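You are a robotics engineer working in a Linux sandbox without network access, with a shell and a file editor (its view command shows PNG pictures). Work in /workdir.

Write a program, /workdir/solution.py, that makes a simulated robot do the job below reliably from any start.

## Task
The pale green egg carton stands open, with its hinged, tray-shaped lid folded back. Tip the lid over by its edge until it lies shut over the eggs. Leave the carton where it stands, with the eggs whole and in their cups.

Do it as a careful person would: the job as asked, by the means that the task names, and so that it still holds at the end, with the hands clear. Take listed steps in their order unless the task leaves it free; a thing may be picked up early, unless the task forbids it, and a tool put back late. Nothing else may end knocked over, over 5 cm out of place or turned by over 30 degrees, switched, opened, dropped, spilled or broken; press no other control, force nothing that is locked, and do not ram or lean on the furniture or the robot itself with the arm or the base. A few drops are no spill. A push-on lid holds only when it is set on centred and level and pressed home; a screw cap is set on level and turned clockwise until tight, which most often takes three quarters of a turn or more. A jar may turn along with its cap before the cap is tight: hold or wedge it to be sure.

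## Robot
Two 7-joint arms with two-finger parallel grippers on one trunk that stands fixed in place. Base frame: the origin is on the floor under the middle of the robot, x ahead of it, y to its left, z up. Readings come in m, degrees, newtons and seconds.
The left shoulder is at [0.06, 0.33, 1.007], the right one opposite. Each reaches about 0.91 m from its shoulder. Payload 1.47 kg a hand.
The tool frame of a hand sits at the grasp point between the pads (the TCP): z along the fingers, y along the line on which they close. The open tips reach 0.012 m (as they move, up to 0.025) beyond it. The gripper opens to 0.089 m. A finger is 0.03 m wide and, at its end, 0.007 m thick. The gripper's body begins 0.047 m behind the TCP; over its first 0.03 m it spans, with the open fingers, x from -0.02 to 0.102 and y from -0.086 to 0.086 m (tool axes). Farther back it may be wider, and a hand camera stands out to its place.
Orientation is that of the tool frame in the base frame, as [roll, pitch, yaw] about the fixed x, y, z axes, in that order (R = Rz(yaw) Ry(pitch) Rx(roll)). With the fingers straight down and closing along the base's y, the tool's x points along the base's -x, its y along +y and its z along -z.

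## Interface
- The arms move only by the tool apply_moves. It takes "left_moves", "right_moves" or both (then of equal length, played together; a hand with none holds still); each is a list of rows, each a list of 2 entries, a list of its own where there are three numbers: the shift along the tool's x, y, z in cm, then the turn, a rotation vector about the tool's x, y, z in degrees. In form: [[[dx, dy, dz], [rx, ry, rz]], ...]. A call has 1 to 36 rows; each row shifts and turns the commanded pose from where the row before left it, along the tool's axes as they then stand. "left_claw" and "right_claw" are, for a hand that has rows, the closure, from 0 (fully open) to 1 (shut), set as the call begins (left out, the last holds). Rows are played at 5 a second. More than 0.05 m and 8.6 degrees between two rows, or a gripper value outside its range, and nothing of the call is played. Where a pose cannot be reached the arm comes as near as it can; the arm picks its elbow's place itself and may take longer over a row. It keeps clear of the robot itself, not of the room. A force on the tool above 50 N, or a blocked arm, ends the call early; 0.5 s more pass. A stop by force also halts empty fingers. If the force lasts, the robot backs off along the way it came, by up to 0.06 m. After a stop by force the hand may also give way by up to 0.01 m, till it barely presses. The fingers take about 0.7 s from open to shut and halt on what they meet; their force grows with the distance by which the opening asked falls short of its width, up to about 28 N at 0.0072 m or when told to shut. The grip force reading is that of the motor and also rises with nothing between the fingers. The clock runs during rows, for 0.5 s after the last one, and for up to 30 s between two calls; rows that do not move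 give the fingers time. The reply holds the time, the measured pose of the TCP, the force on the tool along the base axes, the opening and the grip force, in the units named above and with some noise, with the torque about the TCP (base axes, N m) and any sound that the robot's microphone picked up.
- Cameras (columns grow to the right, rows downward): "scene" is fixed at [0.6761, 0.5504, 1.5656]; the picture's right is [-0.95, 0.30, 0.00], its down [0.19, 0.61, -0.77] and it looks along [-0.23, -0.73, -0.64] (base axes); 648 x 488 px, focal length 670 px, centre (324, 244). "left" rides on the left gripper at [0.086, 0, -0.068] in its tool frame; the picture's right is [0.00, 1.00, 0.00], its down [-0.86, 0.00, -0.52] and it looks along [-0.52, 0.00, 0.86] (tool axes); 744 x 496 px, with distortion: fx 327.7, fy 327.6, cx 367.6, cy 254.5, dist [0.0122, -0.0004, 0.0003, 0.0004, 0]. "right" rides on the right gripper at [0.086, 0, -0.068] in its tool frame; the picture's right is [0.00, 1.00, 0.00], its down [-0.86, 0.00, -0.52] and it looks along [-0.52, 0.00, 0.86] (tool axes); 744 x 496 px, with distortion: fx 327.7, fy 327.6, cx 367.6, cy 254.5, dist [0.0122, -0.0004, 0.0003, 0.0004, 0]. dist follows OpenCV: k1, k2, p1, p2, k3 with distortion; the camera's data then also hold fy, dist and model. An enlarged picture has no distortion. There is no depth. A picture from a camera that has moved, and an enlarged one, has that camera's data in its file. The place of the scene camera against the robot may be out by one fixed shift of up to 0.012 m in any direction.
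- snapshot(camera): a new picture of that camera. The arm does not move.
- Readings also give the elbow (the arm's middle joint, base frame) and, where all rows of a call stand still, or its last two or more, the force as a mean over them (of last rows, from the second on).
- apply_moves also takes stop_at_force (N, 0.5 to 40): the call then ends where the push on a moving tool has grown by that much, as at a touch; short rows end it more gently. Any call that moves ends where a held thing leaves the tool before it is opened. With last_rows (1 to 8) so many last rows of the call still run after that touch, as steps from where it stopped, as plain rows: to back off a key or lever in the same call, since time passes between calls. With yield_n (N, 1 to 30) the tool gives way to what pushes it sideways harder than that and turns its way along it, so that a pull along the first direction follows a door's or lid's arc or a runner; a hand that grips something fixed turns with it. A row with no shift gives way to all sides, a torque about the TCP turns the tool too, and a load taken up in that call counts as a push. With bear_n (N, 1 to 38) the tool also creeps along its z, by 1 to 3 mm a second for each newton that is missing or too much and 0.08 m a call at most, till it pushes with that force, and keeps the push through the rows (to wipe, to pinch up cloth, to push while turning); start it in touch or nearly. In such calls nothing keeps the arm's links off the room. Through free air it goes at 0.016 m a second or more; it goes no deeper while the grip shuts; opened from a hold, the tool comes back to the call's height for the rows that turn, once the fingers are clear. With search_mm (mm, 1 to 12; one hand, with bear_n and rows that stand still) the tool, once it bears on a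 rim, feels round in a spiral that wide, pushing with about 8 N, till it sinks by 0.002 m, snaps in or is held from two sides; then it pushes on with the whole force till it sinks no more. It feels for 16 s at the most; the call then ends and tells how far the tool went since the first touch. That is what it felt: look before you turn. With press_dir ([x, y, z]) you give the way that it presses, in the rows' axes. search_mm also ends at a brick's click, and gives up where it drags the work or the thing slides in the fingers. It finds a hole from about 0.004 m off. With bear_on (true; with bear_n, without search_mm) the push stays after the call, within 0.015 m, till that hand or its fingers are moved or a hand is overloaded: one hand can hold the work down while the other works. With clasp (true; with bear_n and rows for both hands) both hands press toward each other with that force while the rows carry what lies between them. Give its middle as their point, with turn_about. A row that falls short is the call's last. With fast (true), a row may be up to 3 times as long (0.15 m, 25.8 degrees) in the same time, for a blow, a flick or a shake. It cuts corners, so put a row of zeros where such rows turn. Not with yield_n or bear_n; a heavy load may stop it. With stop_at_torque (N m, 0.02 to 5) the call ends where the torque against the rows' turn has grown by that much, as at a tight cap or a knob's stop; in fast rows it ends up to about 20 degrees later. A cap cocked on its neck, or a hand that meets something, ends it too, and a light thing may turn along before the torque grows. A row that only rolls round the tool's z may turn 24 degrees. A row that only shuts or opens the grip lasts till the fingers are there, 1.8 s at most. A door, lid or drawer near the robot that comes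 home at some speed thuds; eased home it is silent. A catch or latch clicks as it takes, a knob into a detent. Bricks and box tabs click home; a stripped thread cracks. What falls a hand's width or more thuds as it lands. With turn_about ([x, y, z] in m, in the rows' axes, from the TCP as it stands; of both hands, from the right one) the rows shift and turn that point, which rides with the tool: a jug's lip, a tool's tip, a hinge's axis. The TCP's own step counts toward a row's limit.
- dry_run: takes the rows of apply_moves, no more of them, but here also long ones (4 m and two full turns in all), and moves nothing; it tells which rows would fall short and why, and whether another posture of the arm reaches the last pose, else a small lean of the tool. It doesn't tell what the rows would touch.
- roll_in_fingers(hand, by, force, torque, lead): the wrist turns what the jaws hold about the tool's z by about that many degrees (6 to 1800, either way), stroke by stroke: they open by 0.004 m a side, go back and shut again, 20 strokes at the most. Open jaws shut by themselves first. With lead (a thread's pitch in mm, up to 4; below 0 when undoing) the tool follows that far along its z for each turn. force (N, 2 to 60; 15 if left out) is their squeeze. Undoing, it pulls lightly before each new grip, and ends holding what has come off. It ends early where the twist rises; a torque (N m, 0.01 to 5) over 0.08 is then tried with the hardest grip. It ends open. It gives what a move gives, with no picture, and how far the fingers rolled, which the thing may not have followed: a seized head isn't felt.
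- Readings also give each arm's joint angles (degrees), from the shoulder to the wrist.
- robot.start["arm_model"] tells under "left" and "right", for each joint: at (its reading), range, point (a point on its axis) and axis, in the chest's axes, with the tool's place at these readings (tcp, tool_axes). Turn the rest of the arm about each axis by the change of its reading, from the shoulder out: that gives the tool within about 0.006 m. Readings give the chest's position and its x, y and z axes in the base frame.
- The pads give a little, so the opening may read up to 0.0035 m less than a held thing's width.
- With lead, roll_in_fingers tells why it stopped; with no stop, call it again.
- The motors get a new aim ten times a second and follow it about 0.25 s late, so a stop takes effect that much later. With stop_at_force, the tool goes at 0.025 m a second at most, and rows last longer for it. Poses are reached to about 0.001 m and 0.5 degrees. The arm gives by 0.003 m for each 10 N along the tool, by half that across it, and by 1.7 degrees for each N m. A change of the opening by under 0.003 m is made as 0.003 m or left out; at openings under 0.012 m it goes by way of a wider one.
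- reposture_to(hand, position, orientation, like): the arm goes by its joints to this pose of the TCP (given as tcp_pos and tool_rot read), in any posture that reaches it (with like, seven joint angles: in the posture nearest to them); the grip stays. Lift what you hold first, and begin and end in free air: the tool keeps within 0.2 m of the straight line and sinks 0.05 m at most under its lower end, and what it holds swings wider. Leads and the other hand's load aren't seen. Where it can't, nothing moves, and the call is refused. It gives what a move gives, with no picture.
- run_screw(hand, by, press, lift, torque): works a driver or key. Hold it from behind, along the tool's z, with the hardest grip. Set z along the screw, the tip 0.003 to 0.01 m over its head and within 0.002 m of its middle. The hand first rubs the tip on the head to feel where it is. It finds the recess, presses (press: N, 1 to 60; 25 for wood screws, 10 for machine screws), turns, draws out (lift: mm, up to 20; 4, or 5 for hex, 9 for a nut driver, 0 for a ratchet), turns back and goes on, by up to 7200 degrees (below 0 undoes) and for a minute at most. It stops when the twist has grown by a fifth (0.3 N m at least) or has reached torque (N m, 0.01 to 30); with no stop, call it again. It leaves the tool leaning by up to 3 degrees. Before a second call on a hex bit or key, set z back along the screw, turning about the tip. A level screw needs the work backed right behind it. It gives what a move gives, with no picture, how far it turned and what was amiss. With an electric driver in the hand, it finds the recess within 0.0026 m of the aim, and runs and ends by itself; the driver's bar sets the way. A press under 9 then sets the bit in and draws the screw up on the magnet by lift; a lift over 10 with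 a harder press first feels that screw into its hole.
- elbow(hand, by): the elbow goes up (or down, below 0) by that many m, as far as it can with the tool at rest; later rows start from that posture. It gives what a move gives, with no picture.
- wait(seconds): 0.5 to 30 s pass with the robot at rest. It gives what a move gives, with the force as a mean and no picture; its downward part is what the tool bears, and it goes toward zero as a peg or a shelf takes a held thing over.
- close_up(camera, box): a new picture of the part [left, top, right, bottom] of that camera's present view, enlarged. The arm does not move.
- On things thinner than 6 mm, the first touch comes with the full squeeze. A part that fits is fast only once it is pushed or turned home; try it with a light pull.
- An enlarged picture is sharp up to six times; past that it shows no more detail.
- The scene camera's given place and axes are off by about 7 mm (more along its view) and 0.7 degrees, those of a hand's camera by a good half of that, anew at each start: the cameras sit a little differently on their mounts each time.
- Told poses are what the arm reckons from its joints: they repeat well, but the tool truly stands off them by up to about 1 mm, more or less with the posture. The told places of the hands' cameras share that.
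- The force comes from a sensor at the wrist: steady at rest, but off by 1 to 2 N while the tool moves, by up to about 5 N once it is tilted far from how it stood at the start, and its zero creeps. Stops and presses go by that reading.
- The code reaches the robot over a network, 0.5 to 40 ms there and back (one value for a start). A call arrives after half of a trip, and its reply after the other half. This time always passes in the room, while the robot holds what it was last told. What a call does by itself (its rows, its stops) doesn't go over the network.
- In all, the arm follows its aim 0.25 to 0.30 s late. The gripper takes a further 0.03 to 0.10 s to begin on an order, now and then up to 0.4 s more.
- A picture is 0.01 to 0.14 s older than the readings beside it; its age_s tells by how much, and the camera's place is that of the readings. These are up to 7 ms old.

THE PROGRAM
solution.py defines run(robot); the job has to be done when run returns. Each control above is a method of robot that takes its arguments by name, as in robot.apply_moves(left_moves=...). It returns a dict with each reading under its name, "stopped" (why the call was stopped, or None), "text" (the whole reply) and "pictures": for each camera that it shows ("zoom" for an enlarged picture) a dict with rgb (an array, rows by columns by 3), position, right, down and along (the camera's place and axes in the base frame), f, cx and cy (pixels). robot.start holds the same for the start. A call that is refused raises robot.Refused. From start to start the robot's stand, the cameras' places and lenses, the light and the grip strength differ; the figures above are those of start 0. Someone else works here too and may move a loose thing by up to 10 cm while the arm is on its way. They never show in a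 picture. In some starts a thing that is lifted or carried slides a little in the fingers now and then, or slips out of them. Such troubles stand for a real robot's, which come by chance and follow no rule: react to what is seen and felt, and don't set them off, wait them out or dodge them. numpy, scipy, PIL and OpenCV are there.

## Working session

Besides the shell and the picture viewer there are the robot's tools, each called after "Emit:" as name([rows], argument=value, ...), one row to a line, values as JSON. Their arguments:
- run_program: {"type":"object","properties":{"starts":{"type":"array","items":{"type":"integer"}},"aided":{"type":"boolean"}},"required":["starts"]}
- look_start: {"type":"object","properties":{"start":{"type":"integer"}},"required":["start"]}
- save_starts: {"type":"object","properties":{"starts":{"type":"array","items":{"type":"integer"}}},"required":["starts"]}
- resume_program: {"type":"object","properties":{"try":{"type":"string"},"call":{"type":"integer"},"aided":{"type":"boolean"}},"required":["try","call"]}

Start 0 reads:
time: 0.0
left_tcp_pos: [0.3537, 0.168, 1.2263]
left_tool_rot: [180.0, 0.0, -180.0]
left_ft_force: [0.0, 0.0, 0.0]
left_ft_torque: [0.0, 0.0, 0.0]
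left_grip_width: 0.0889
left_grasp_force: 0.1
left_joint angles: [60.6, -21.3, -21.6, 92.4, -8.1, 107.4, -142.1]
left_elbow: [0.047, 0.3919, 1.2982]
right_tcp_pos: [0.3737, -0.1174, 1.1846]
right_tool_rot: [180.0, 0.0, -180.0]
right_ft_force: [0.0, 0.0, 0.0]
right_ft_torque: [0.0, 0.0, 0.0]
right_grip_width: 0.0889
right_grasp_force: 0.1
right_joint angles: [56.4, -15.7, -17.5, 96.2, -4.7, 98.8, -141.2]
right_elbow: [0.056, -0.3651, 1.3031]
chest position: [0.0001, -0.0, 1.007]
chest axes: [[1.0, 0.0, 0.0], [0.0, 1.0, 0.0], [0.0, 0.0, 1.0]]
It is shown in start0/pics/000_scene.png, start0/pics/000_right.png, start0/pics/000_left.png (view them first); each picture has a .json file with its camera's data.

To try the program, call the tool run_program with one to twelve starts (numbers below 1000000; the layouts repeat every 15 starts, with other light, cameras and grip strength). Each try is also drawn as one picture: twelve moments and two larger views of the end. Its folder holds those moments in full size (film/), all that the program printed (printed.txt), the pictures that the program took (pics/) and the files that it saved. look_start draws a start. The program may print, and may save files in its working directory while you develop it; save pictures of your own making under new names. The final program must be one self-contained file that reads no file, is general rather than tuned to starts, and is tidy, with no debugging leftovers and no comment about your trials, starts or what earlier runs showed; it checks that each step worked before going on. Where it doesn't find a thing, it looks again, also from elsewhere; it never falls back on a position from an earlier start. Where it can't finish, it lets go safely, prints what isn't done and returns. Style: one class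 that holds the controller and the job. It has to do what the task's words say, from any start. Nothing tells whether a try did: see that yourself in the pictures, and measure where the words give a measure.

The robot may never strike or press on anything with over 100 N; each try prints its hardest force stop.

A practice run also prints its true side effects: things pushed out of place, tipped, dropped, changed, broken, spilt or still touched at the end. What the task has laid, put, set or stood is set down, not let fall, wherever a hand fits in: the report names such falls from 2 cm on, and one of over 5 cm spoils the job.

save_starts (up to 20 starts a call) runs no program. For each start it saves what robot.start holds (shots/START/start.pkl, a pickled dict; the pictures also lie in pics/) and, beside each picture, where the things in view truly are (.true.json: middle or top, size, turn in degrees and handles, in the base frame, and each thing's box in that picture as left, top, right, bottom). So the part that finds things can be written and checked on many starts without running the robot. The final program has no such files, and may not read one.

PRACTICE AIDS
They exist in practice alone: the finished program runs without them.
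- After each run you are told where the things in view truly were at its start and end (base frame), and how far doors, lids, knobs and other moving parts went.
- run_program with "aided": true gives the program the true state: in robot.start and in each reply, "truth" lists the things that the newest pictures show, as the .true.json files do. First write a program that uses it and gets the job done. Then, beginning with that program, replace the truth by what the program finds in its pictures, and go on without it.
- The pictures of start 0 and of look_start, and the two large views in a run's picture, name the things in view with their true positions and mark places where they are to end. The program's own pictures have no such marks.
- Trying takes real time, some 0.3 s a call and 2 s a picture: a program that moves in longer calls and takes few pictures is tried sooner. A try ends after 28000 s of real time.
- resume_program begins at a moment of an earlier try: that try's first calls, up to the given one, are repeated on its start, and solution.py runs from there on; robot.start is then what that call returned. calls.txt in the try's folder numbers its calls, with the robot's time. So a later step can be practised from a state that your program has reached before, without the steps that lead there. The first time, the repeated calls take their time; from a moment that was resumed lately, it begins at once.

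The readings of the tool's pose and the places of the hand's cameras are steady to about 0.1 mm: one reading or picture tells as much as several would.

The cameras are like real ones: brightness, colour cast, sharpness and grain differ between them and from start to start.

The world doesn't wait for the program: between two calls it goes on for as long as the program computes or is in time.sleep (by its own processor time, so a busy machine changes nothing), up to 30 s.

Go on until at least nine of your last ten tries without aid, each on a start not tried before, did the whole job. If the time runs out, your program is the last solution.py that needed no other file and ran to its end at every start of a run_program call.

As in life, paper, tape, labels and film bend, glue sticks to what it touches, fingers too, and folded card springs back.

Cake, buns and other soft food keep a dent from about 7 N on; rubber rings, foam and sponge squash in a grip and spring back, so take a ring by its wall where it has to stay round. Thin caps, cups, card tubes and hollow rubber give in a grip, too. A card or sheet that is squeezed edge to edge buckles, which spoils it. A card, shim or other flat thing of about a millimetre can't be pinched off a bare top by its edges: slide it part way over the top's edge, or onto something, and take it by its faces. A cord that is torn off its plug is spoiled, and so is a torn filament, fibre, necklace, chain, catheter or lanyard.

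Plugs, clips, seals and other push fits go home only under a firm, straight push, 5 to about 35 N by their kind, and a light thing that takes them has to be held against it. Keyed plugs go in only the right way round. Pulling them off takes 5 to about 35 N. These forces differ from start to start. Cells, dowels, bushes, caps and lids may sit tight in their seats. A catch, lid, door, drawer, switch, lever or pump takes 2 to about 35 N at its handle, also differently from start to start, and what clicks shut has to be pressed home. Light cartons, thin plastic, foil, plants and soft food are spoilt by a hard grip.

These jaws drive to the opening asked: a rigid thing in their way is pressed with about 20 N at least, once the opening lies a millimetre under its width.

```bash
cd /workdir; ls -laR . | head -50; cat start0/pics/*.json
```

```text
.:
total 16
drwxr-xr-x  4 agent agent 4096 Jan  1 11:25 .
drwxr-xr-x 22 root  root  4096 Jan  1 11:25 ..
drwxr-xr-x  2 agent agent 4096 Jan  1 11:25 pics
drwxr-xr-x  3 agent agent 4096 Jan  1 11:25 start0

./pics:
total 8
drwxr-xr-x 2 agent agent 4096 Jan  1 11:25 .
drwxr-xr-x 4 agent agent 4096 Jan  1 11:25 ..

./start0:
total 12
drwxr-xr-x 3 agent agent 4096 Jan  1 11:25 .
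drwxr-xr-x 4 agent agent 4096 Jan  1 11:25 ..
drwxr-xr-x 2 agent agent 4096 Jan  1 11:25 pics

./start0/pics:
total 1696
drwxr-xr-x 2 agent agent   4096 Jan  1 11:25 .
drwxr-xr-x 3 agent agent   4096 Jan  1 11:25 ..
-rw-r--r-- 1 agent agent    271 Jan  1  1970 000_left.json
-rw-r--r-- 1 agent agent 555872 Jan  1  1970 000_left.png
-rw-r--r-- 1 agent agent    272 Jan  1  1970 000_right.json
-rw-r--r-- 1 agent agent 614559 Jan  1  1970 000_right.png
-rw-r--r-- 1 agent agent    197 Jan  1  1970 000_scene.json
-rw-r--r-- 1 agent agent 536960 Jan  1  1970 000_scene.png
{"position": [0.2674, 0.1677, 1.2938], "right": [-0.0002, 1.0, -0.0001], "down": [0.8562, 0.0003, 0.5166], "along": [0.5166, 0.0, -0.8562], "f": 327.7, "cx": 367.6, "cy": 254.5, "fy": 327.6, "dist": [0.0122, -0.0004, 0.0003, 0.0004, 0], "model": "radial", "age_s": 0.039}{"position": [0.2865, -0.1168, 1.2524], "right": [0.0001, 1.0, 0.0], "down": [0.8562, -0.0001, 0.5166], "along": [0.5166, -0.0001, -0.8562], "f": 327.7, "cx": 367.6, "cy": 254.5, "fy": 327.6, "dist": [0.0122, -0.0004, 0.0003, 0.0004, 0], "model": "radial", "age_s": 0.045}{"position": [0.6761, 0.5504, 1.5656], "right": [-0.9543, 0.2988, 0.0], "down": [0.1916, 0.612, -0.7673], "along": [-0.2292, -0.7322, -0.6413], "f": 670.4, "cx": 324.0, "cy": 244.0, "age_s": 0.077}
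```

View /workdir/start0/pics/000_scene.png

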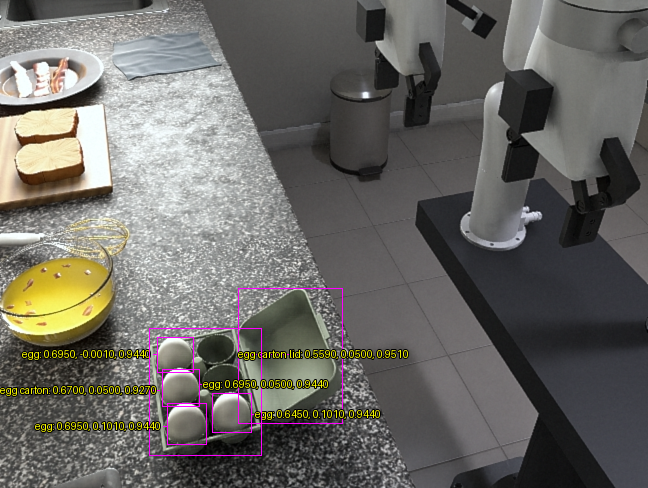

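View /workdir/start0/pics/000_right.png

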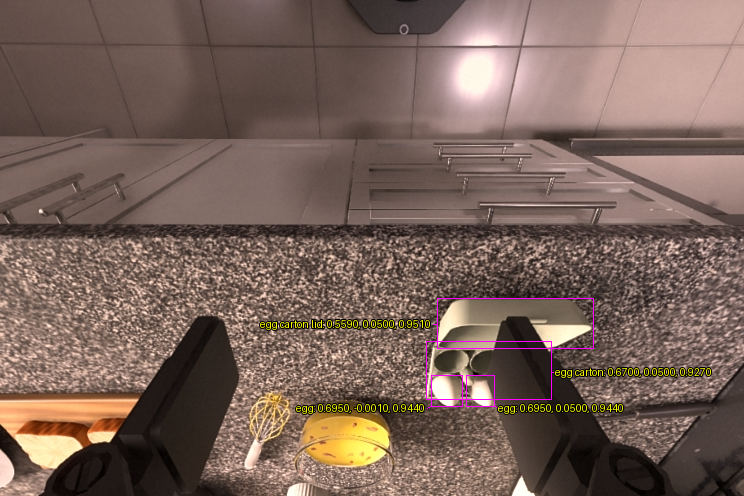

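View /workdir/start0/pics/000_left.png

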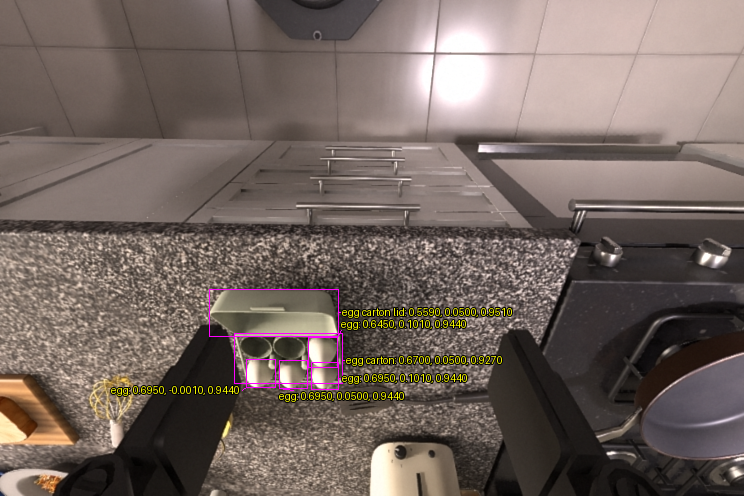

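Emit:
save_starts(starts=[0,1,2,3,4,5,6,7,8,9,10,11,12,13,14])

```text
shots/0: start.pkl, pics/000_scene.true.json, pics/000_right.true.json, pics/000_left.true.json
shots/1: start.pkl, pics/000_scene.true.json, pics/000_right.true.json, pics/000_left.true.json
shots/2: start.pkl, pics/000_scene.true.json, pics/000_right.true.json, pics/000_left.true.json
shots/3: start.pkl, pics/000_scene.true.json, pics/000_right.true.json, pics/000_left.true.json
shots/4: start.pkl, pics/000_scene.true.json, pics/000_right.true.json, pics/000_left.true.json
shots/5: start.pkl, pics/000_scene.true.json, pics/000_right.true.json, pics/000_left.true.json
shots/6: start.pkl, pics/000_scene.true.json, pics/000_right.true.json, pics/000_left.true.json
shots/7: start.pkl, pics/000_scene.true.json, pics/000_right.true.json, pics/000_left.true.json
shots/8: start.pkl, pics/000_scene.true.json, pics/000_right.true.json, pics/000_left.true.json
shots/9: start.pkl, pics/000_scene.true.json, pics/000_right.true.json, pics/000_left.true.json
shots/10: start.pkl, pics/000_scene.true.json, pics/000_right.true.json, pics/000_left.true.json
shots/11: start.pkl, pics/000_scene.true.json, pics/000_right.true.json, pics/000_left.true.json
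shots/12: start.pkl, pics/000_scene.true.json, pics/000_right.true.json, pics/000_left.true.json
shots/13: start.pkl, pics/000_scene.true.json, pics/000_right.true.json, pics/000_left.true.json
shots/14: start.pkl, pics/000_scene.true.json, pics/000_right.true.json, pics/000_left.true.json
```

```bash
cd /workdir; ls -R shots/0; cat shots/0/pics/000_scene.true.json; echo; python3 -c "
import pickle
s=pickle.load(open('shots/0/start.pkl','rb'))
for k,v in s.items():
    if k!='pictures': print(k, repr(v))
for k,v in s['pictures'].items():
    print(k,{a:(b if a!='rgb' else b.shape) for a,b in v.items()})
"; nproc; python3 -c "import cv2,scipy,numpy;print(cv2.__version__,scipy.__version__,numpy.__version__)"; pip list 2>/dev/null
```

```text
shots/0:
pics
start.pkl

shots/0/pics:
000_left.json
000_left.png
000_left.true.json
000_right.json
000_right.png
000_right.true.json
000_scene.json
000_scene.png
000_scene.true.json
{"time_s": 0.0, "things": [{"name": "egg carton lid", "centre": [0.559, 0.05, 0.951], "handles": [[0.52, 0.05, 0.995]], "moves": "turns", "axis": [0.0, -1.0, 0.0], "pivot": [0.617, 0.05, 0.945], "now": 150.0, "shut_open": [0.0, 150.0], "box": [238, 288, 342, 423]}, {"name": "egg", "centre": [0.645, 0.101, 0.944], "size": [0.043, 0.043, 0.056], "yaw": -120.0, "tilt": 0, "foot_top_z": [0.916, 0.972], "box": [212, 393, 251, 432]}, {"name": "egg", "centre": [0.695, -0.001, 0.944], "size": [0.043, 0.043, 0.056], "yaw": 90.0, "tilt": 0, "foot_top_z": [0.916, 0.972], "box": [157, 337, 193, 372]}, {"name": "egg carton", "centre": [0.67, 0.05, 0.927], "size": [0.156, 0.106, 0.034], "yaw": 90.0, "tilt": 0, "foot_top_z": [0.91, 0.944], "box": [149, 328, 261, 455]}, {"name": "egg", "centre": [0.695, 0.05, 0.944], "size": [0.043, 0.043, 0.056], "yaw": 140.0, "tilt":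 0, "foot_top_z": [0.916, 0.972], "box": [162, 369, 199, 406]}, {"name": "egg", "centre": [0.695, 0.101, 0.944], "size": [0.043, 0.043, 0.056], "yaw": -170.0, "tilt": 0, "foot_top_z": [0.916, 0.972], "box": [167, 403, 206, 444]}]}
stopped None
text 'time: 0.0\nleft_tcp_pos: [0.3537, 0.168, 1.2263]\nleft_tool_rot: [180.0, 0.0, -180.0]\nleft_ft_force: [0.0, 0.0, 0.0]\nleft_ft_torque: [0.0, 0.0, 0.0]\nleft_grip_width: 0.0889\nleft_grasp_force: 0.1\nleft_joint angles: [60.6, -21.3, -21.6, 92.4, -8.1, 107.4, -142.1]\nleft_elbow: [0.047, 0.3919, 1.2982]\nright_tcp_pos: [0.3737, -0.1174, 1.1846]\nright_tool_rot: [180.0, 0.0, -180.0]\nright_ft_force: [0.0, 0.0, 0.0]\nright_ft_torque: [0.0, 0.0, 0.0]\nright_grip_width: 0.0889\nright_grasp_force: 0.1\nright_joint angles: [56.4, -15.7, -17.5, 96.2, -4.7, 98.8, -141.2]\nright_elbow: [0.056, -0.3651, 1.3031]\nchest position: [0.0001, -0.0, 1.007]\nchest axes: [[1.0, 0.0, 0.0], [0.0, 1.0, 0.0], [0.0, 0.0, 1.0]]'
time 0.0
left_tcp_pos [0.3537, 0.168, 1.2263]
left_tool_rot [180.0, 0.0, -180.0]
left_ft_force [0.0, 0.0, 0.0]
left_ft_torque [0.0, 0.0, 0.0]
left_grip_width 0.0889
left_grasp_force 0.1
left_joint angles [60.6, -21.3, -21.6, 92.4, -8.1, 107.4, -142.1]
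left_elbow [0.047, 0.3919, 1.2982]
right_tcp_pos [0.3737, -0.1174, 1.1846]
right_tool_rot [180.0, 0.0, -180.0]
right_ft_force [0.0, 0.0, 0.0]
right_ft_torque [0.0, 0.0, 0.0]
right_grip_width 0.0889
right_grasp_force 0.1
right_joint angles [56.4, -15.7, -17.5, 96.2, -4.7, 98.8, -141.2]
right_elbow [0.056, -0.3651, 1.3031]
chest position [0.0001, -0.0, 1.007]
chest axes [[1.0, 0.0, 0.0], [0.0, 1.0, 0.0], [0.0, 0.0, 1.0]]
arm_model {'left': {'at': [60.57, -21.27, -21.64, 92.37, -8.05, 107.36, -142.15], 'range': [[-175.0, 175.0], [-116.0, 118.0], [-175.0, 175.0], [-3.0, 181.0], [-175.0, 175.0], [-95.0, 178.0], [-175.0, 175.0]], 'point': [[0.06, 0.33, 0.0], [0.06, 0.33, 0.0], [0.0078, 0.4226, 0.273], [0.047, 0.3925, 0.2907], [0.2937, 0.2145, 0.4661], [0.2937, 0.2145, 0.4661], [0.3537, 0.1678, 0.3691]], 'axis': [[0.0, 0.0, -1.0], [0.8709, 0.4914, 0.0], [0.1782, -0.3159, -0.9319], [0.6407, 0.7561, -0.1338], [-0.7536, 0.5858, -0.2983], [0.6138, 0.7895, -0.0001], [0.0002, -0.0001, 1.0]], 'slides': [False, False, False, False, False, False, False], 'tcp': [0.3536, 0.1678, 0.2193], 'tool_axes': [[-1.0, 0.0001, 0.0002], [0.0001, 1.0, 0.0001], [-0.0002, 0.0001, -1.0]]}, 'right': {'at': [56.36, -15.73, -17.47, 96.19, -4.71, 98.83, -141.2], 'range': [[-175.0, 175.0], [-116.0, 118.0], [-175.0, 175.0], [-3.0, 181.0], [-175.0, 175.0], [-95.0, 178.0], [-175.0, 175.0]], 'point': [[0.06, -0.33, 0.0], [0.06, -0.33, 0.0], [0.016, -0.3961, 0.282], [0.0558, -0.3647, 0.2956], [0.3144, -0.1651, 0.4244], [0.3144, -0.1651, 0.4244], [0.3737, -0.1175, 0.3274]], 'axis': [[0.0, 0.0, 1.0], [-0.8325, 0.554, 0.0], [-0.1502, -0.2257, 0.9626], [-0.6341, 0.769, 0.0814], [0.7703, 0.619, 0.1532], [-0.6264, 0.7795, 0.0001], [-0.0002, 0.0, -1.0]], 'slides': [False, False, False, False, False, False, False], 'tcp':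 [0.3736, -0.1175, 0.1776], 'tool_axes': [[-1.0, 0.0003, 0.0002], [0.0003, 1.0, 0.0], [-0.0002, 0.0, -1.0]]}}
scene {'position': array([0.6761, 0.5504, 1.5656]), 'right': array([-0.9543,  0.2988,  0.    ]), 'down': array([ 0.1916,  0.612 , -0.7673]), 'along': array([-0.2292, -0.7322, -0.6413]), 'f': 670.4, 'cx': 324.0, 'cy': 244.0, 'age_s': 0.077, 'rgb': (488, 648, 3)}
right {'position': array([ 0.2865, -0.1168,  1.2524]), 'right': array([1.e-04, 1.e+00, 0.e+00]), 'down': array([ 8.562e-01, -1.000e-04,  5.166e-01]), 'along': array([ 5.166e-01, -1.000e-04, -8.562e-01]), 'f': 327.7, 'cx': 367.6, 'cy': 254.5, 'fy': 327.6, 'dist': array([ 0.0122, -0.0004,  0.0003,  0.0004,  0.    ]), 'model': 'radial', 'age_s': 0.045, 'rgb': (496, 744, 3)}
left {'position': array([0.2674, 0.1677, 1.2938]), 'right': array([-2.e-04,  1.e+00, -1.e-04]), 'down': array([8.562e-01, 3.000e-04, 5.166e-01]), 'along': array([ 0.5166,  0.    , -0.8562]), 'f': 327.7, 'cx': 367.6, 'cy': 254.5, 'fy': 327.6, 'dist': array([ 0.0122, -0.0004,  0.0003,  0.0004,  0.    ]), 'model': 'radial', 'age_s': 0.039, 'rgb': (496, 744, 3)}
2
4.12.0 1.16.1 2.3.5
```

```bash
cd /workdir; mkdir -p view; python3 -c "
import pickle, numpy as np, cv2
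for cam in ['scene','left','right']:
  ims=[]
  for i in range(15):
    s=pickle.load(open(f'shots/{i}/start.pkl','rb'))
    im=s['pictures'][cam]['rgb'][:,:,::-1].copy()
    cv2.putText(im,str(i),(10,40),0,1.3,(0,255,255),3)
    ims.append(im)
  ims.append(ims[0]*0)
  g=np.vstack([np.hstack(ims[r*4:r*4+4]) for r in range(4)])
  g=cv2.resize(g,None,fx=0.7,fy=0.7,interpolation=cv2.INTER_AREA)
  cv2.imwrite(f'view/all_{cam}.jpg',g)
"
```

```text
(no output)
```

View /workdir/view/all_scene.jpg

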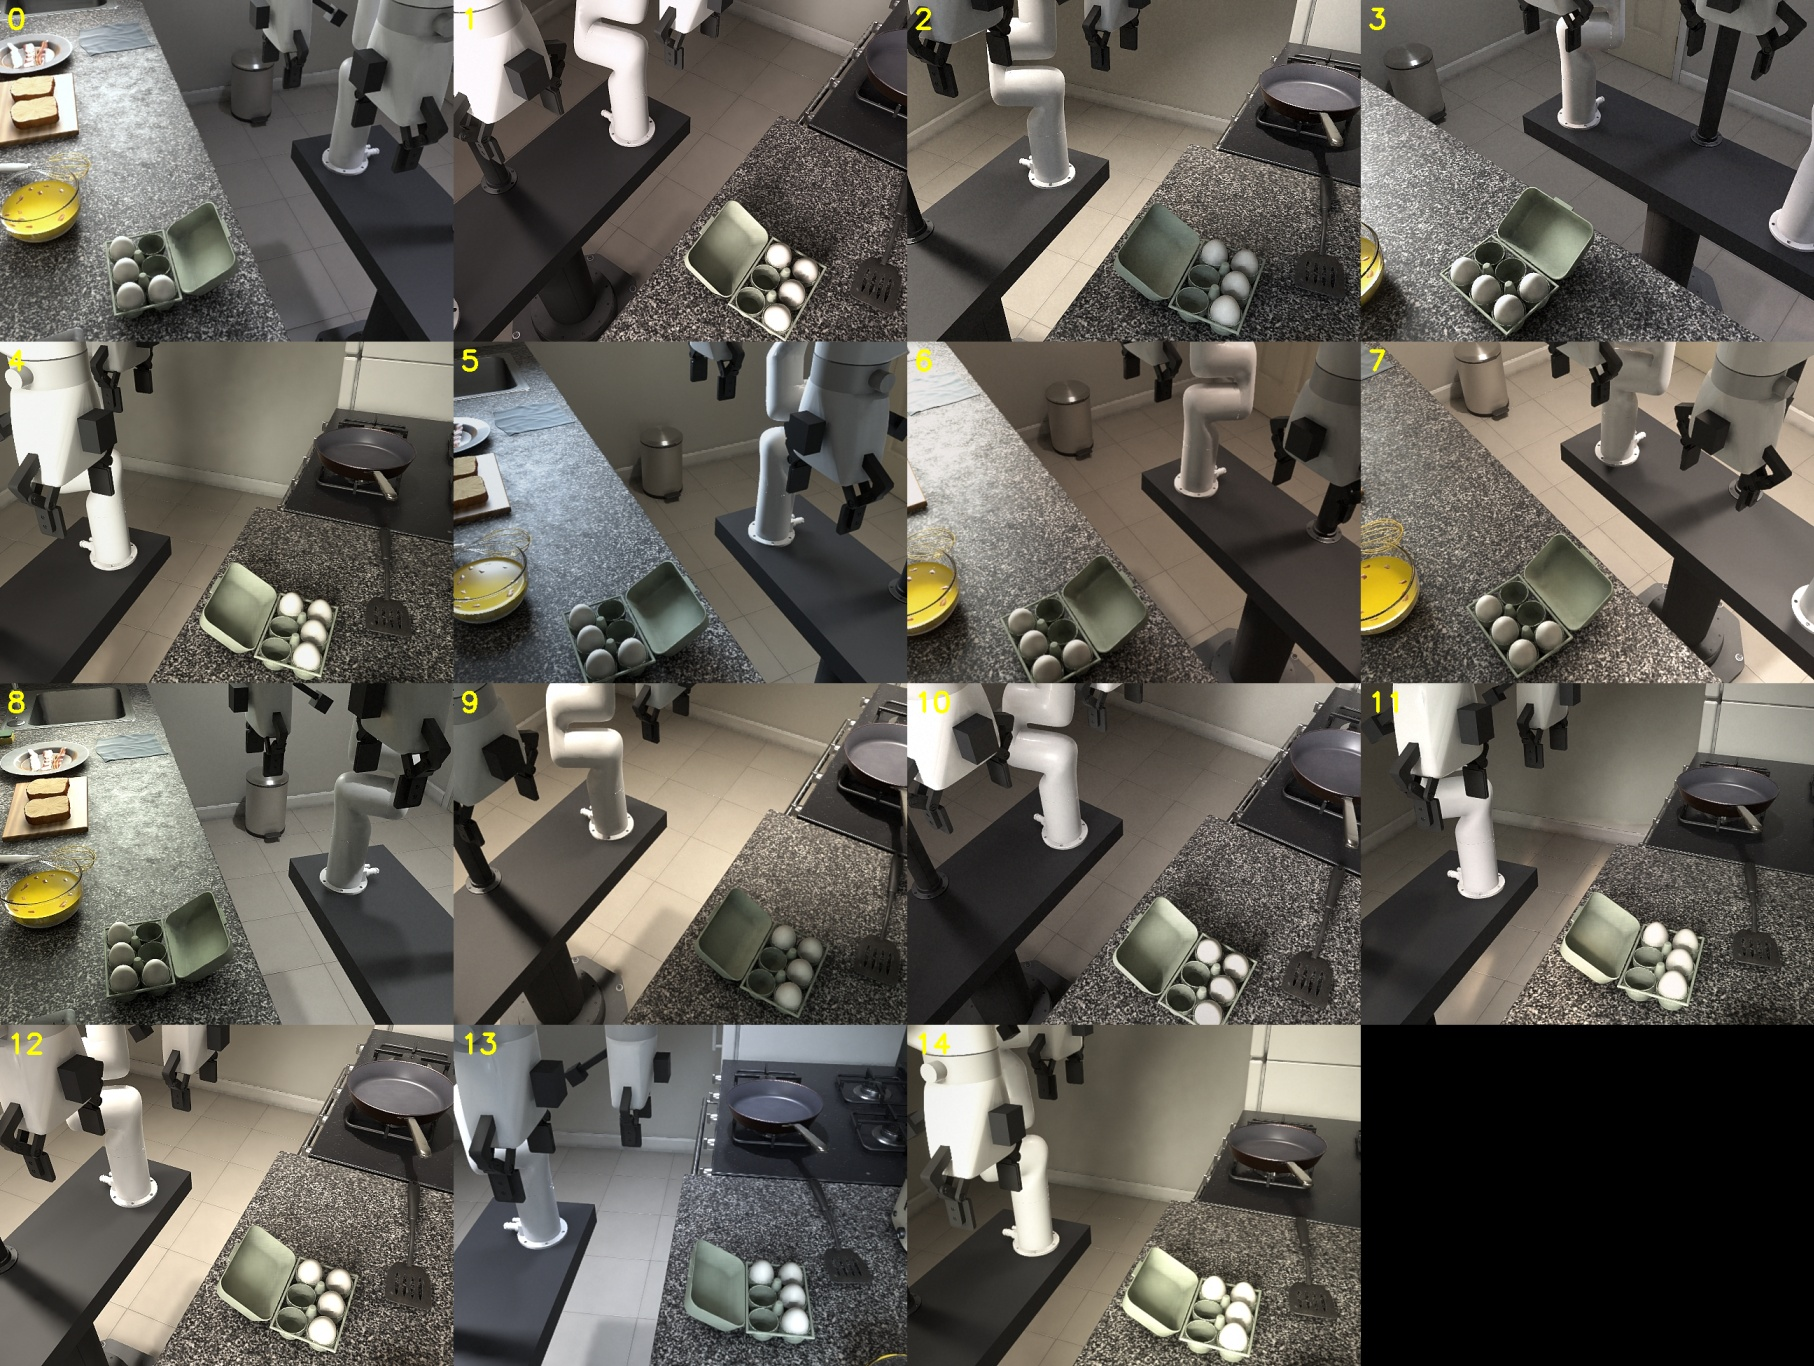

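```bash
cd /workdir; python3 -c "
import json,pickle
for i in range(15):
    t=json.load(open(f'shots/{i}/pics/000_scene.true.json'))
    s=pickle.load(open(f'shots/{i}/start.pkl','rb'))
    print('--',i, s['left_tcp_pos'], s['right_tcp_pos'], s['chest position'], s['pictures']['scene']['position'], s['pictures']['scene']['f'])
    n=0
    for th in t['things']:
        if th['name']=='egg': n+=1; e=th; continue
        print({k:v for k,v in th.items() if k not in('moves',)})
    print('eggs',n,e['size'],e['foot_top_z'])
"
```

```text
-- 0 [0.3537, 0.168, 1.2263] [0.3737, -0.1174, 1.1846] [0.0001, -0.0, 1.007] [0.6761 0.5504 1.5656] 670.4
{'name': 'egg carton lid', 'centre': [0.559, 0.05, 0.951], 'handles': [[0.52, 0.05, 0.995]], 'axis': [0.0, -1.0, 0.0], 'pivot': [0.617, 0.05, 0.945], 'now': 150.0, 'shut_open': [0.0, 150.0], 'box': [238, 288, 342, 423]}
{'name': 'egg carton', 'centre': [0.67, 0.05, 0.927], 'size': [0.156, 0.106, 0.034], 'yaw': 90.0, 'tilt': 0, 'foot_top_z': [0.91, 0.944], 'box': [149, 328, 261, 455]}
eggs 4 [0.043, 0.043, 0.056] [0.916, 0.972]
-- 1 [0.3482, 0.1807, 1.2345] [0.2997, -0.1126, 1.2708] [-0.0, 0.0001, 1.007] [ 0.6884 -0.3259  1.6854] 670.4
{'name': 'egg carton lid', 'centre': [0.509, 0.05, 0.951], 'handles': [[0.47, 0.05, 0.995]], 'axis': [0.0, -1.0, 0.0], 'pivot': [0.567, 0.05, 0.945], 'now': 150.0, 'shut_open': [0.0, 150.0], 'box': [330, 286, 450, 425]}
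{'name': 'egg carton', 'centre': [0.62, 0.05, 0.927], 'size': [0.156, 0.106, 0.034], 'yaw': 90.0, 'tilt': 0, 'foot_top_z': [0.91, 0.944], 'box': [392, 338, 533, 488]}
eggs 3 [0.043, 0.043, 0.056] [0.916, 0.972]
-- 2 [0.3573, 0.1599, 1.2069] [0.3047, -0.1003, 1.2675] [0.0, 0.0, 1.007] [ 0.7219 -0.4952  1.5144] 670.4
{'name': 'egg carton lid', 'centre': [0.509, 0.0, 0.951], 'handles': [[0.47, 0.0, 0.995]], 'axis': [0.0, -1.0, 0.0], 'pivot': [0.567, 0.0, 0.945], 'now': 150.0, 'shut_open': [0.0, 150.0], 'box': [295, 290, 418, 430]}
{'name': 'egg carton', 'centre': [0.62, 0.0, 0.927], 'size': [0.156, 0.106, 0.034], 'yaw': 90.0, 'tilt': 0, 'foot_top_z': [0.91, 0.944], 'box': [373, 341, 513, 479]}
eggs 4 [0.043, 0.043, 0.056] [0.916, 0.972]
-- 3 [0.3414, 0.1919, 1.2379] [0.3764, -0.106, 1.1888] [-0.0001, 0.0, 1.007] [0.9039 0.4237 1.5618] 670.4
{'name': 'egg carton lid', 'centre': [0.559, 0.05, 0.951], 'handles': [[0.52, 0.05, 0.995]], 'axis': [0.0, -1.0, 0.0], 'pivot': [0.617, 0.05, 0.945], 'now': 150.0, 'shut_open': [0.0, 150.0], 'box': [195, 267, 334, 400]}
{'name': 'egg carton', 'centre': [0.67, 0.05, 0.927], 'size': [0.156, 0.106, 0.034], 'yaw': 90.0, 'tilt': 0, 'foot_top_z': [0.91, 0.944], 'box': [112, 335, 284, 480]}
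eggs 3 [0.043, 0.043, 0.056] [0.916, 0.972]
-- 4 [0.2862, 0.1429, 1.2737] [0.371, -0.1234, 1.2343] [-0.0001, -0.0, 1.007] [ 0.7042 -0.5111  1.5336] 670.4
{'name': 'egg carton lid', 'centre': [0.509, 0.05, 0.951], 'handles': [[0.47, 0.05, 0.995]], 'axis': [0.0, -1.0, 0.0], 'pivot': [0.567, 0.05, 0.945], 'now': 150.0, 'shut_open': [0.0, 150.0], 'box': [285, 315, 395, 445]}
{'name': 'egg carton', 'centre': [0.62, 0.05, 0.927], 'size': [0.156, 0.106, 0.034], 'yaw': 90.0, 'tilt': 0, 'foot_top_z': [0.91, 0.944], 'box': [363, 359, 484, 483]}
eggs 3 [0.043, 0.043, 0.056] [0.916, 0.972]
-- 5 [0.3652, 0.1411, 1.2101] [0.3493, -0.1776, 1.2566] [0.0001, -0.0001, 1.0072] [0.7144 0.4991 1.5285] 670.4
{'name': 'egg carton lid', 'centre': [0.509, 0.0, 0.951], 'handles': [[0.47, 0.0, 0.995]], 'axis': [0.0, -1.0, 0.0], 'pivot': [0.567, 0.0, 0.945], 'now': 150.0, 'shut_open': [0.0, 150.0], 'box': [246, 313, 365, 450]}
{'name': 'egg carton', 'centre': [0.62, 0.0, 0.927], 'size': [0.156, 0.106, 0.034], 'yaw': 90.0, 'tilt': 0, 'foot_top_z': [0.91, 0.944], 'box': [154, 361, 289, 488]}
eggs 4 [0.043, 0.043, 0.056] [0.916, 0.972]
-- 6 [0.3351, 0.2026, 1.2018] [0.3658, -0.1407, 1.2235] [0.0, 0.0, 1.007] [0.7673 0.4831 1.5988] 670.4
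{'name': 'egg carton lid', 'centre': [0.559, 0.05, 0.951], 'handles': [[0.52, 0.05, 0.995]], 'axis': [0.0, -1.0, 0.0], 'pivot': [0.617, 0.05, 0.945], 'now': 150.0, 'shut_open': [0.0, 150.0], 'box': [222, 304, 346, 445]}
eggs 1 [0.043, 0.043, 0.056] [0.916, 0.972]
-- 7 [0.3518, 0.1712, 1.1942] [0.3823, -0.0832, 1.2263] [0.0, 0.0001, 1.0069] [0.7726 0.4115 1.6348] 670.4
{'name': 'egg carton lid', 'centre': [0.509, 0.05, 0.951], 'handles': [[0.47, 0.05, 0.995]], 'axis': [0.0, -1.0, 0.0], 'pivot': [0.567, 0.05, 0.945], 'now': 150.0, 'shut_open': [0.0, 150.0], 'box': [233, 274, 362, 413]}
{'name': 'egg carton', 'centre': [0.62, 0.05, 0.927], 'size': [0.156, 0.106, 0.034], 'yaw': 90.0, 'tilt': 0, 'foot_top_z': [0.91, 0.944], 'box': [150, 332, 303, 482]}
eggs 4 [0.043, 0.043, 0.056] [0.916, 0.972]
-- 8 [0.2983, 0.1175, 1.2805] [0.372, -0.1212, 1.2176] [-0.0, 0.0001, 1.0071] [0.5985 0.5641 1.5217] 670.4
{'name': 'egg carton lid', 'centre': [0.509, 0.0, 0.951], 'handles': [[0.47, 0.0, 0.995]], 'axis': [0.0, -1.0, 0.0], 'pivot': [0.567, 0.0, 0.945], 'now': 150.0, 'shut_open': [0.0, 150.0], 'box': [235, 297, 335, 427]}
{'name': 'egg carton', 'centre': [0.62, 0.0, 0.927], 'size': [0.156, 0.106, 0.034], 'yaw': 90.0, 'tilt': 0, 'foot_top_z': [0.91, 0.944], 'box': [147, 336, 251, 456]}
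eggs 4 [0.043, 0.043, 0.056] [0.916, 0.972]
-- 9 [0.3315, 0.2089, 1.2341] [0.293, -0.1295, 1.2718] [0.0, 0.0, 1.0069] [ 0.7186 -0.3871  1.6802] 670.4
{'name': 'egg carton lid', 'centre': [0.559, 0.05, 0.951], 'handles': [[0.52, 0.05, 0.995]], 'axis': [0.0, -1.0, 0.0], 'pivot': [0.617, 0.05, 0.945], 'now': 150.0, 'shut_open': [0.0, 150.0], 'box': [344, 292, 455, 425]}
eggs 1 [0.043, 0.043, 0.056] [0.916, 0.972]
-- 10 [0.3322, 0.2077, 1.2731] [0.3128, -0.0695, 1.2817] [-0.0, 0.0001, 1.007] [ 0.7038 -0.3205  1.6581] 656.3
{'name': 'egg carton lid', 'centre': [0.509, 0.05, 0.951], 'handles': [[0.47, 0.05, 0.995]], 'axis': [0.0, -1.0, 0.0], 'pivot': [0.567, 0.05, 0.945], 'now': 150.0, 'shut_open': [0.0, 150.0], 'box': [294, 305, 416, 446]}
eggs 1 [0.043, 0.043, 0.056] [0.916, 0.972]
-- 11 [0.3682, 0.1324, 1.2132] [0.3679, -0.1311, 1.2297] [-0.0001, -0.0, 1.007] [ 0.7038 -0.5596  1.473 ] 670.4
{'name': 'egg carton lid', 'centre': [0.509, 0.0, 0.951], 'handles': [[0.47, 0.0, 0.995]], 'axis': [0.0, -1.0, 0.0], 'pivot': [0.567, 0.0, 0.945], 'now': 150.0, 'shut_open': [0.0, 150.0], 'box': [285, 298, 399, 430]}
{'name': 'egg carton', 'centre': [0.62, 0.0, 0.927], 'size': [0.156, 0.106, 0.034], 'yaw': 90.0, 'tilt': 0, 'foot_top_z': [0.91, 0.944], 'box': [366, 343, 491, 468]}
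eggs 4 [0.043, 0.043, 0.056] [0.916, 0.972]
-- 12 [0.3426, 0.1902, 1.1962] [0.3105, -0.0782, 1.2546] [-0.0002, 0.0001, 1.0068] [ 0.6773 -0.4135  1.6019] 670.4
{'name': 'egg carton lid', 'centre': [0.509, 0.05, 0.951], 'handles': [[0.47, 0.05, 0.995]], 'axis': [0.0, -1.0, 0.0], 'pivot': [0.567, 0.05, 0.945], 'now': 150.0, 'shut_open': [0.0, 150.0], 'box': [309, 286, 423, 423]}
{'name': 'egg carton', 'centre': [0.62, 0.05, 0.927], 'size': [0.156, 0.106, 0.034], 'yaw': 90.0, 'tilt': 0, 'foot_top_z': [0.91, 0.944], 'box': [385, 331, 512, 469]}
eggs 4 [0.043, 0.043, 0.056] [0.916, 0.972]
-- 13 [0.3689, 0.1316, 1.1831] [0.2946, -0.1258, 1.2657] [-0.0, -0.0001, 1.007] [ 0.5198 -0.5513  1.5589] 670.4
{'name': 'egg carton lid', 'centre': [0.509, 0.0, 0.951], 'handles': [[0.47, 0.0, 0.995]], 'axis': [0.0, -1.0, 0.0], 'pivot': [0.567, 0.0, 0.945], 'now': 150.0, 'shut_open': [0.0, 150.0], 'box': [329, 307, 416, 438]}
{'name': 'egg carton', 'centre': [0.62, 0.0, 0.927], 'size': [0.156, 0.106, 0.034], 'yaw': 90.0, 'tilt': 0, 'foot_top_z': [0.91, 0.944], 'box': [417, 338, 516, 455]}
eggs 4 [0.043, 0.043, 0.056] [0.916, 0.972]
-- 14 [0.3037, 0.1026, 1.2648] [0.3461, -0.1837, 1.2015] [-0.0001, 0.0, 1.0069] [ 0.6878 -0.6031  1.4867] 670.4
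{'name': 'egg carton lid', 'centre': [0.509, 0.0, 0.951], 'handles': [[0.47, 0.0, 0.995]], 'axis': [0.0, -1.0, 0.0], 'pivot': [0.567, 0.0, 0.945], 'now': 150.0, 'shut_open': [0.0, 150.0], 'box': [307, 318, 416, 446]}
{'name': 'egg carton', 'centre': [0.62, 0.0, 0.927], 'size': [0.156, 0.106, 0.034], 'yaw': 90.0, 'tilt': 0, 'foot_top_z': [0.91, 0.944], 'box': [388, 361, 506, 482]}
eggs 3 [0.043, 0.043, 0.056] [0.916, 0.972]
```

```bash
cd /workdir; python3 -c "
import pickle, numpy as np, cv2
ims=[]
for i,box in [(13,(310,280,540,470)),(14,(290,295,520,485)),(3,(105,260,345,485)),(8,(130,280,360,470))]:
    s=pickle.load(open(f'shots/{i}/start.pkl','rb'))
    im=s['pictures']['scene']['rgb'][:,:,::-1].copy()
    ims.append(cv2.resize(im[box[1]:box[3],box[0]:box[2]],(805,665),interpolation=cv2.INTER_CUBIC))
cv2.imwrite('view/a.jpg',np.vstack([np.hstack(ims[:2]),np.hstack(ims[2:])]))
"
```

```text
(no output)
```

View /workdir/view/a.jpg

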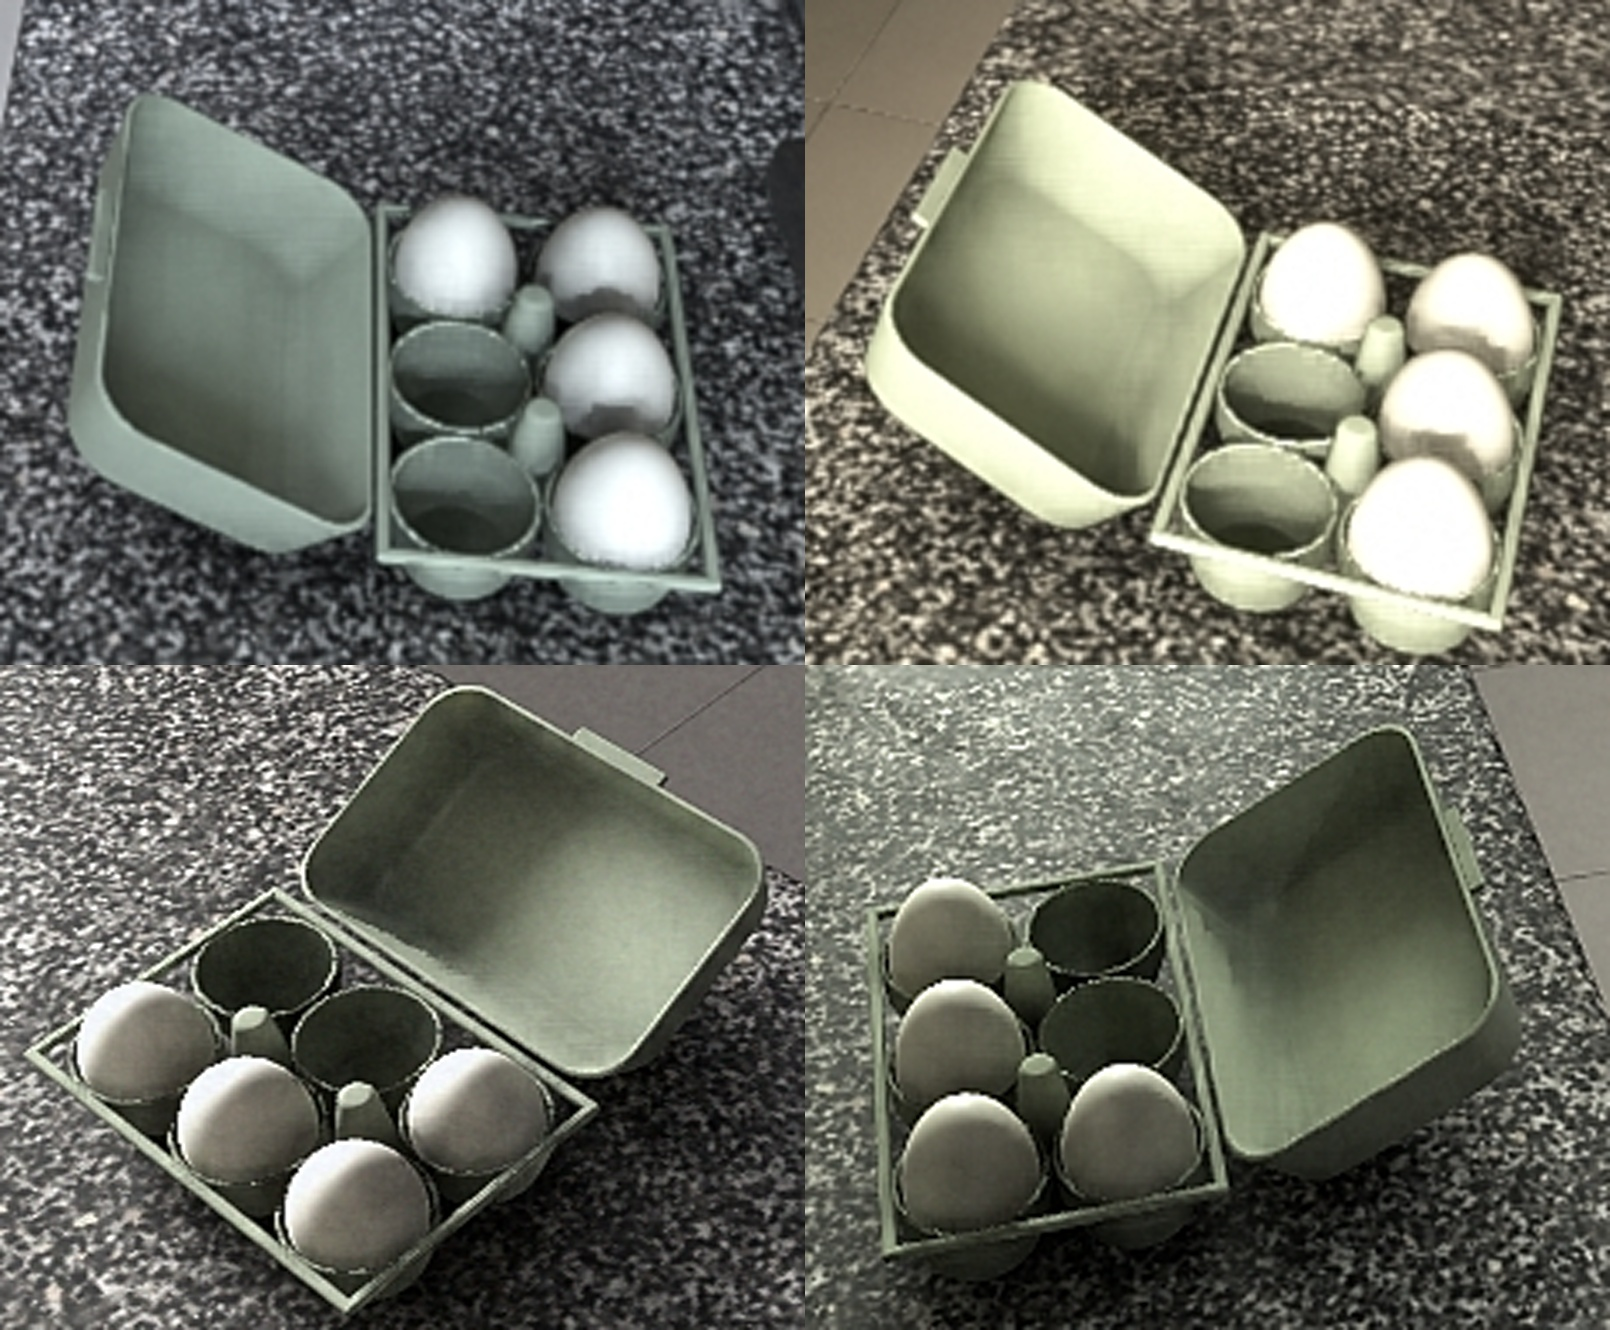

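```bash
cd /workdir; cat > base.py <<'EOF'
import numpy as np, cv2, pickle
from scipy.spatial.transform import Rotation as Rot, Slerp

def rpy(a): return Rot.from_euler('xyz', a, degrees=True).as_matrix()
DOWN = np.array([[-1.,0,0],[0,1,0],[0,0,-1]])
def Ry(d): return Rot.from_euler('y', d, degrees=True).as_matrix()
def Rz(d): return Rot.from_euler('z', d, degrees=True).as_matrix()
def Rx(d): return Rot.from_euler('x', d, degrees=True).as_matrix()
class C:
    def __init__(s, robot):
        s.r=robot; s.last=robot.start; s.n=0
    def pose(s,h): return np.array(s.last[h+'_tcp_pos']), rpy(s.last[h+'_tool_rot'])
    def rows(s,h,poses,step=0.03,turn=7):
        p,R=s.pose(h); rows=[]
        for q,Q in poses:
            q=np.array(q,float)
            rv=Rot.from_matrix(R.T@Q).as_rotvec()
            n=max(1,int(np.ceil(max(np.linalg.norm(q-p)/step,np.degrees(np.linalg.norm(rv))/turn))))
            d=(q-p)/n
            for i in range(n):
                rows.append([(R.T@d*100).tolist(),np.degrees(rv/n).tolist()])
                R=R@Rot.from_rotvec(rv/n).as_matrix()
            p=q
        return rows
    def move(s,h,poses,claw=None,step=0.03,turn=7,**kw):
        rows=s.rows(h,poses,step,turn)
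        for i in range(0,len(rows),36):
            a={h+'_moves':rows[i:i+36]}
            if claw is not None: a[h+'_claw']=claw
            s.last=s.r.apply_moves(**a,**kw)
            if s.last['stopped']: print('STOP',s.last['stopped']); break
        return s.last
    def save(s,name,rep):
        pickle.dump(rep,open(name+'.pkl','wb'))
def lid(rep):
    t=rep['truth']
    if isinstance(t,dict): t=t['things']
    return [x for x in t if x['name']=='egg carton lid'][0]
EOF
cat > exp1.py <<'EOF'
def run(robot):
    c=C(robot)
    print(robot.start['truth'])
    L=lid(robot.start); H=np.array(L['pivot'])
    c.move('right',[([0.33,-0.3,1.25],DOWN)])
    r=c.move('left',[(H+[0.0,0,0.2],DOWN)])
    print(r['text']); print(list(r['pictures'].keys()))
    c.save('v0',r)
    r=c.move('left',[(H+[0.0,0,0.13],DOWN)],claw=1.0)
    c.save('v1',r)
    r=c.move('left',[(H+[0.05,0,0.13],Ry(20)@DOWN)],claw=0.0)
    c.save('v2',r)
    r=c.move('left',[(H+[-0.06,0.16,0.13],Rz(-90)@DOWN)],claw=0.0)
    r=c.move('left',[(H+[-0.06,0.14,0.085],Rz(-90)@Ry(-25)@DOWN)],claw=0.0)
    print(r['text'])
    c.save('v3',r)
    r=robot.close_up(camera='left',box=[222,100,522,300]); c.save('v3z',r); print(r['text'], r.keys())
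    r=c.move('left',[(H+[-0.06,0.16,0.15],Rz(-90)@DOWN)],claw=1.0)
    r=c.move('left',[(H+[-0.17,0.0,0.15],DOWN)],claw=0.0)
    r=c.move('left',[(H+[-0.15,0.0,0.07],Ry(-20)@DOWN)],claw=0.0)
    c.save('v4',r)
    r=robot.close_up(camera='left',box=[222,100,522,300]); c.save('v4z',r)
    r=robot.snapshot(camera='scene'); c.save('s',r); print(r['text'], r.keys())
EOF
cat base.py exp1.py > solution.py
```

```text
(no output)
```

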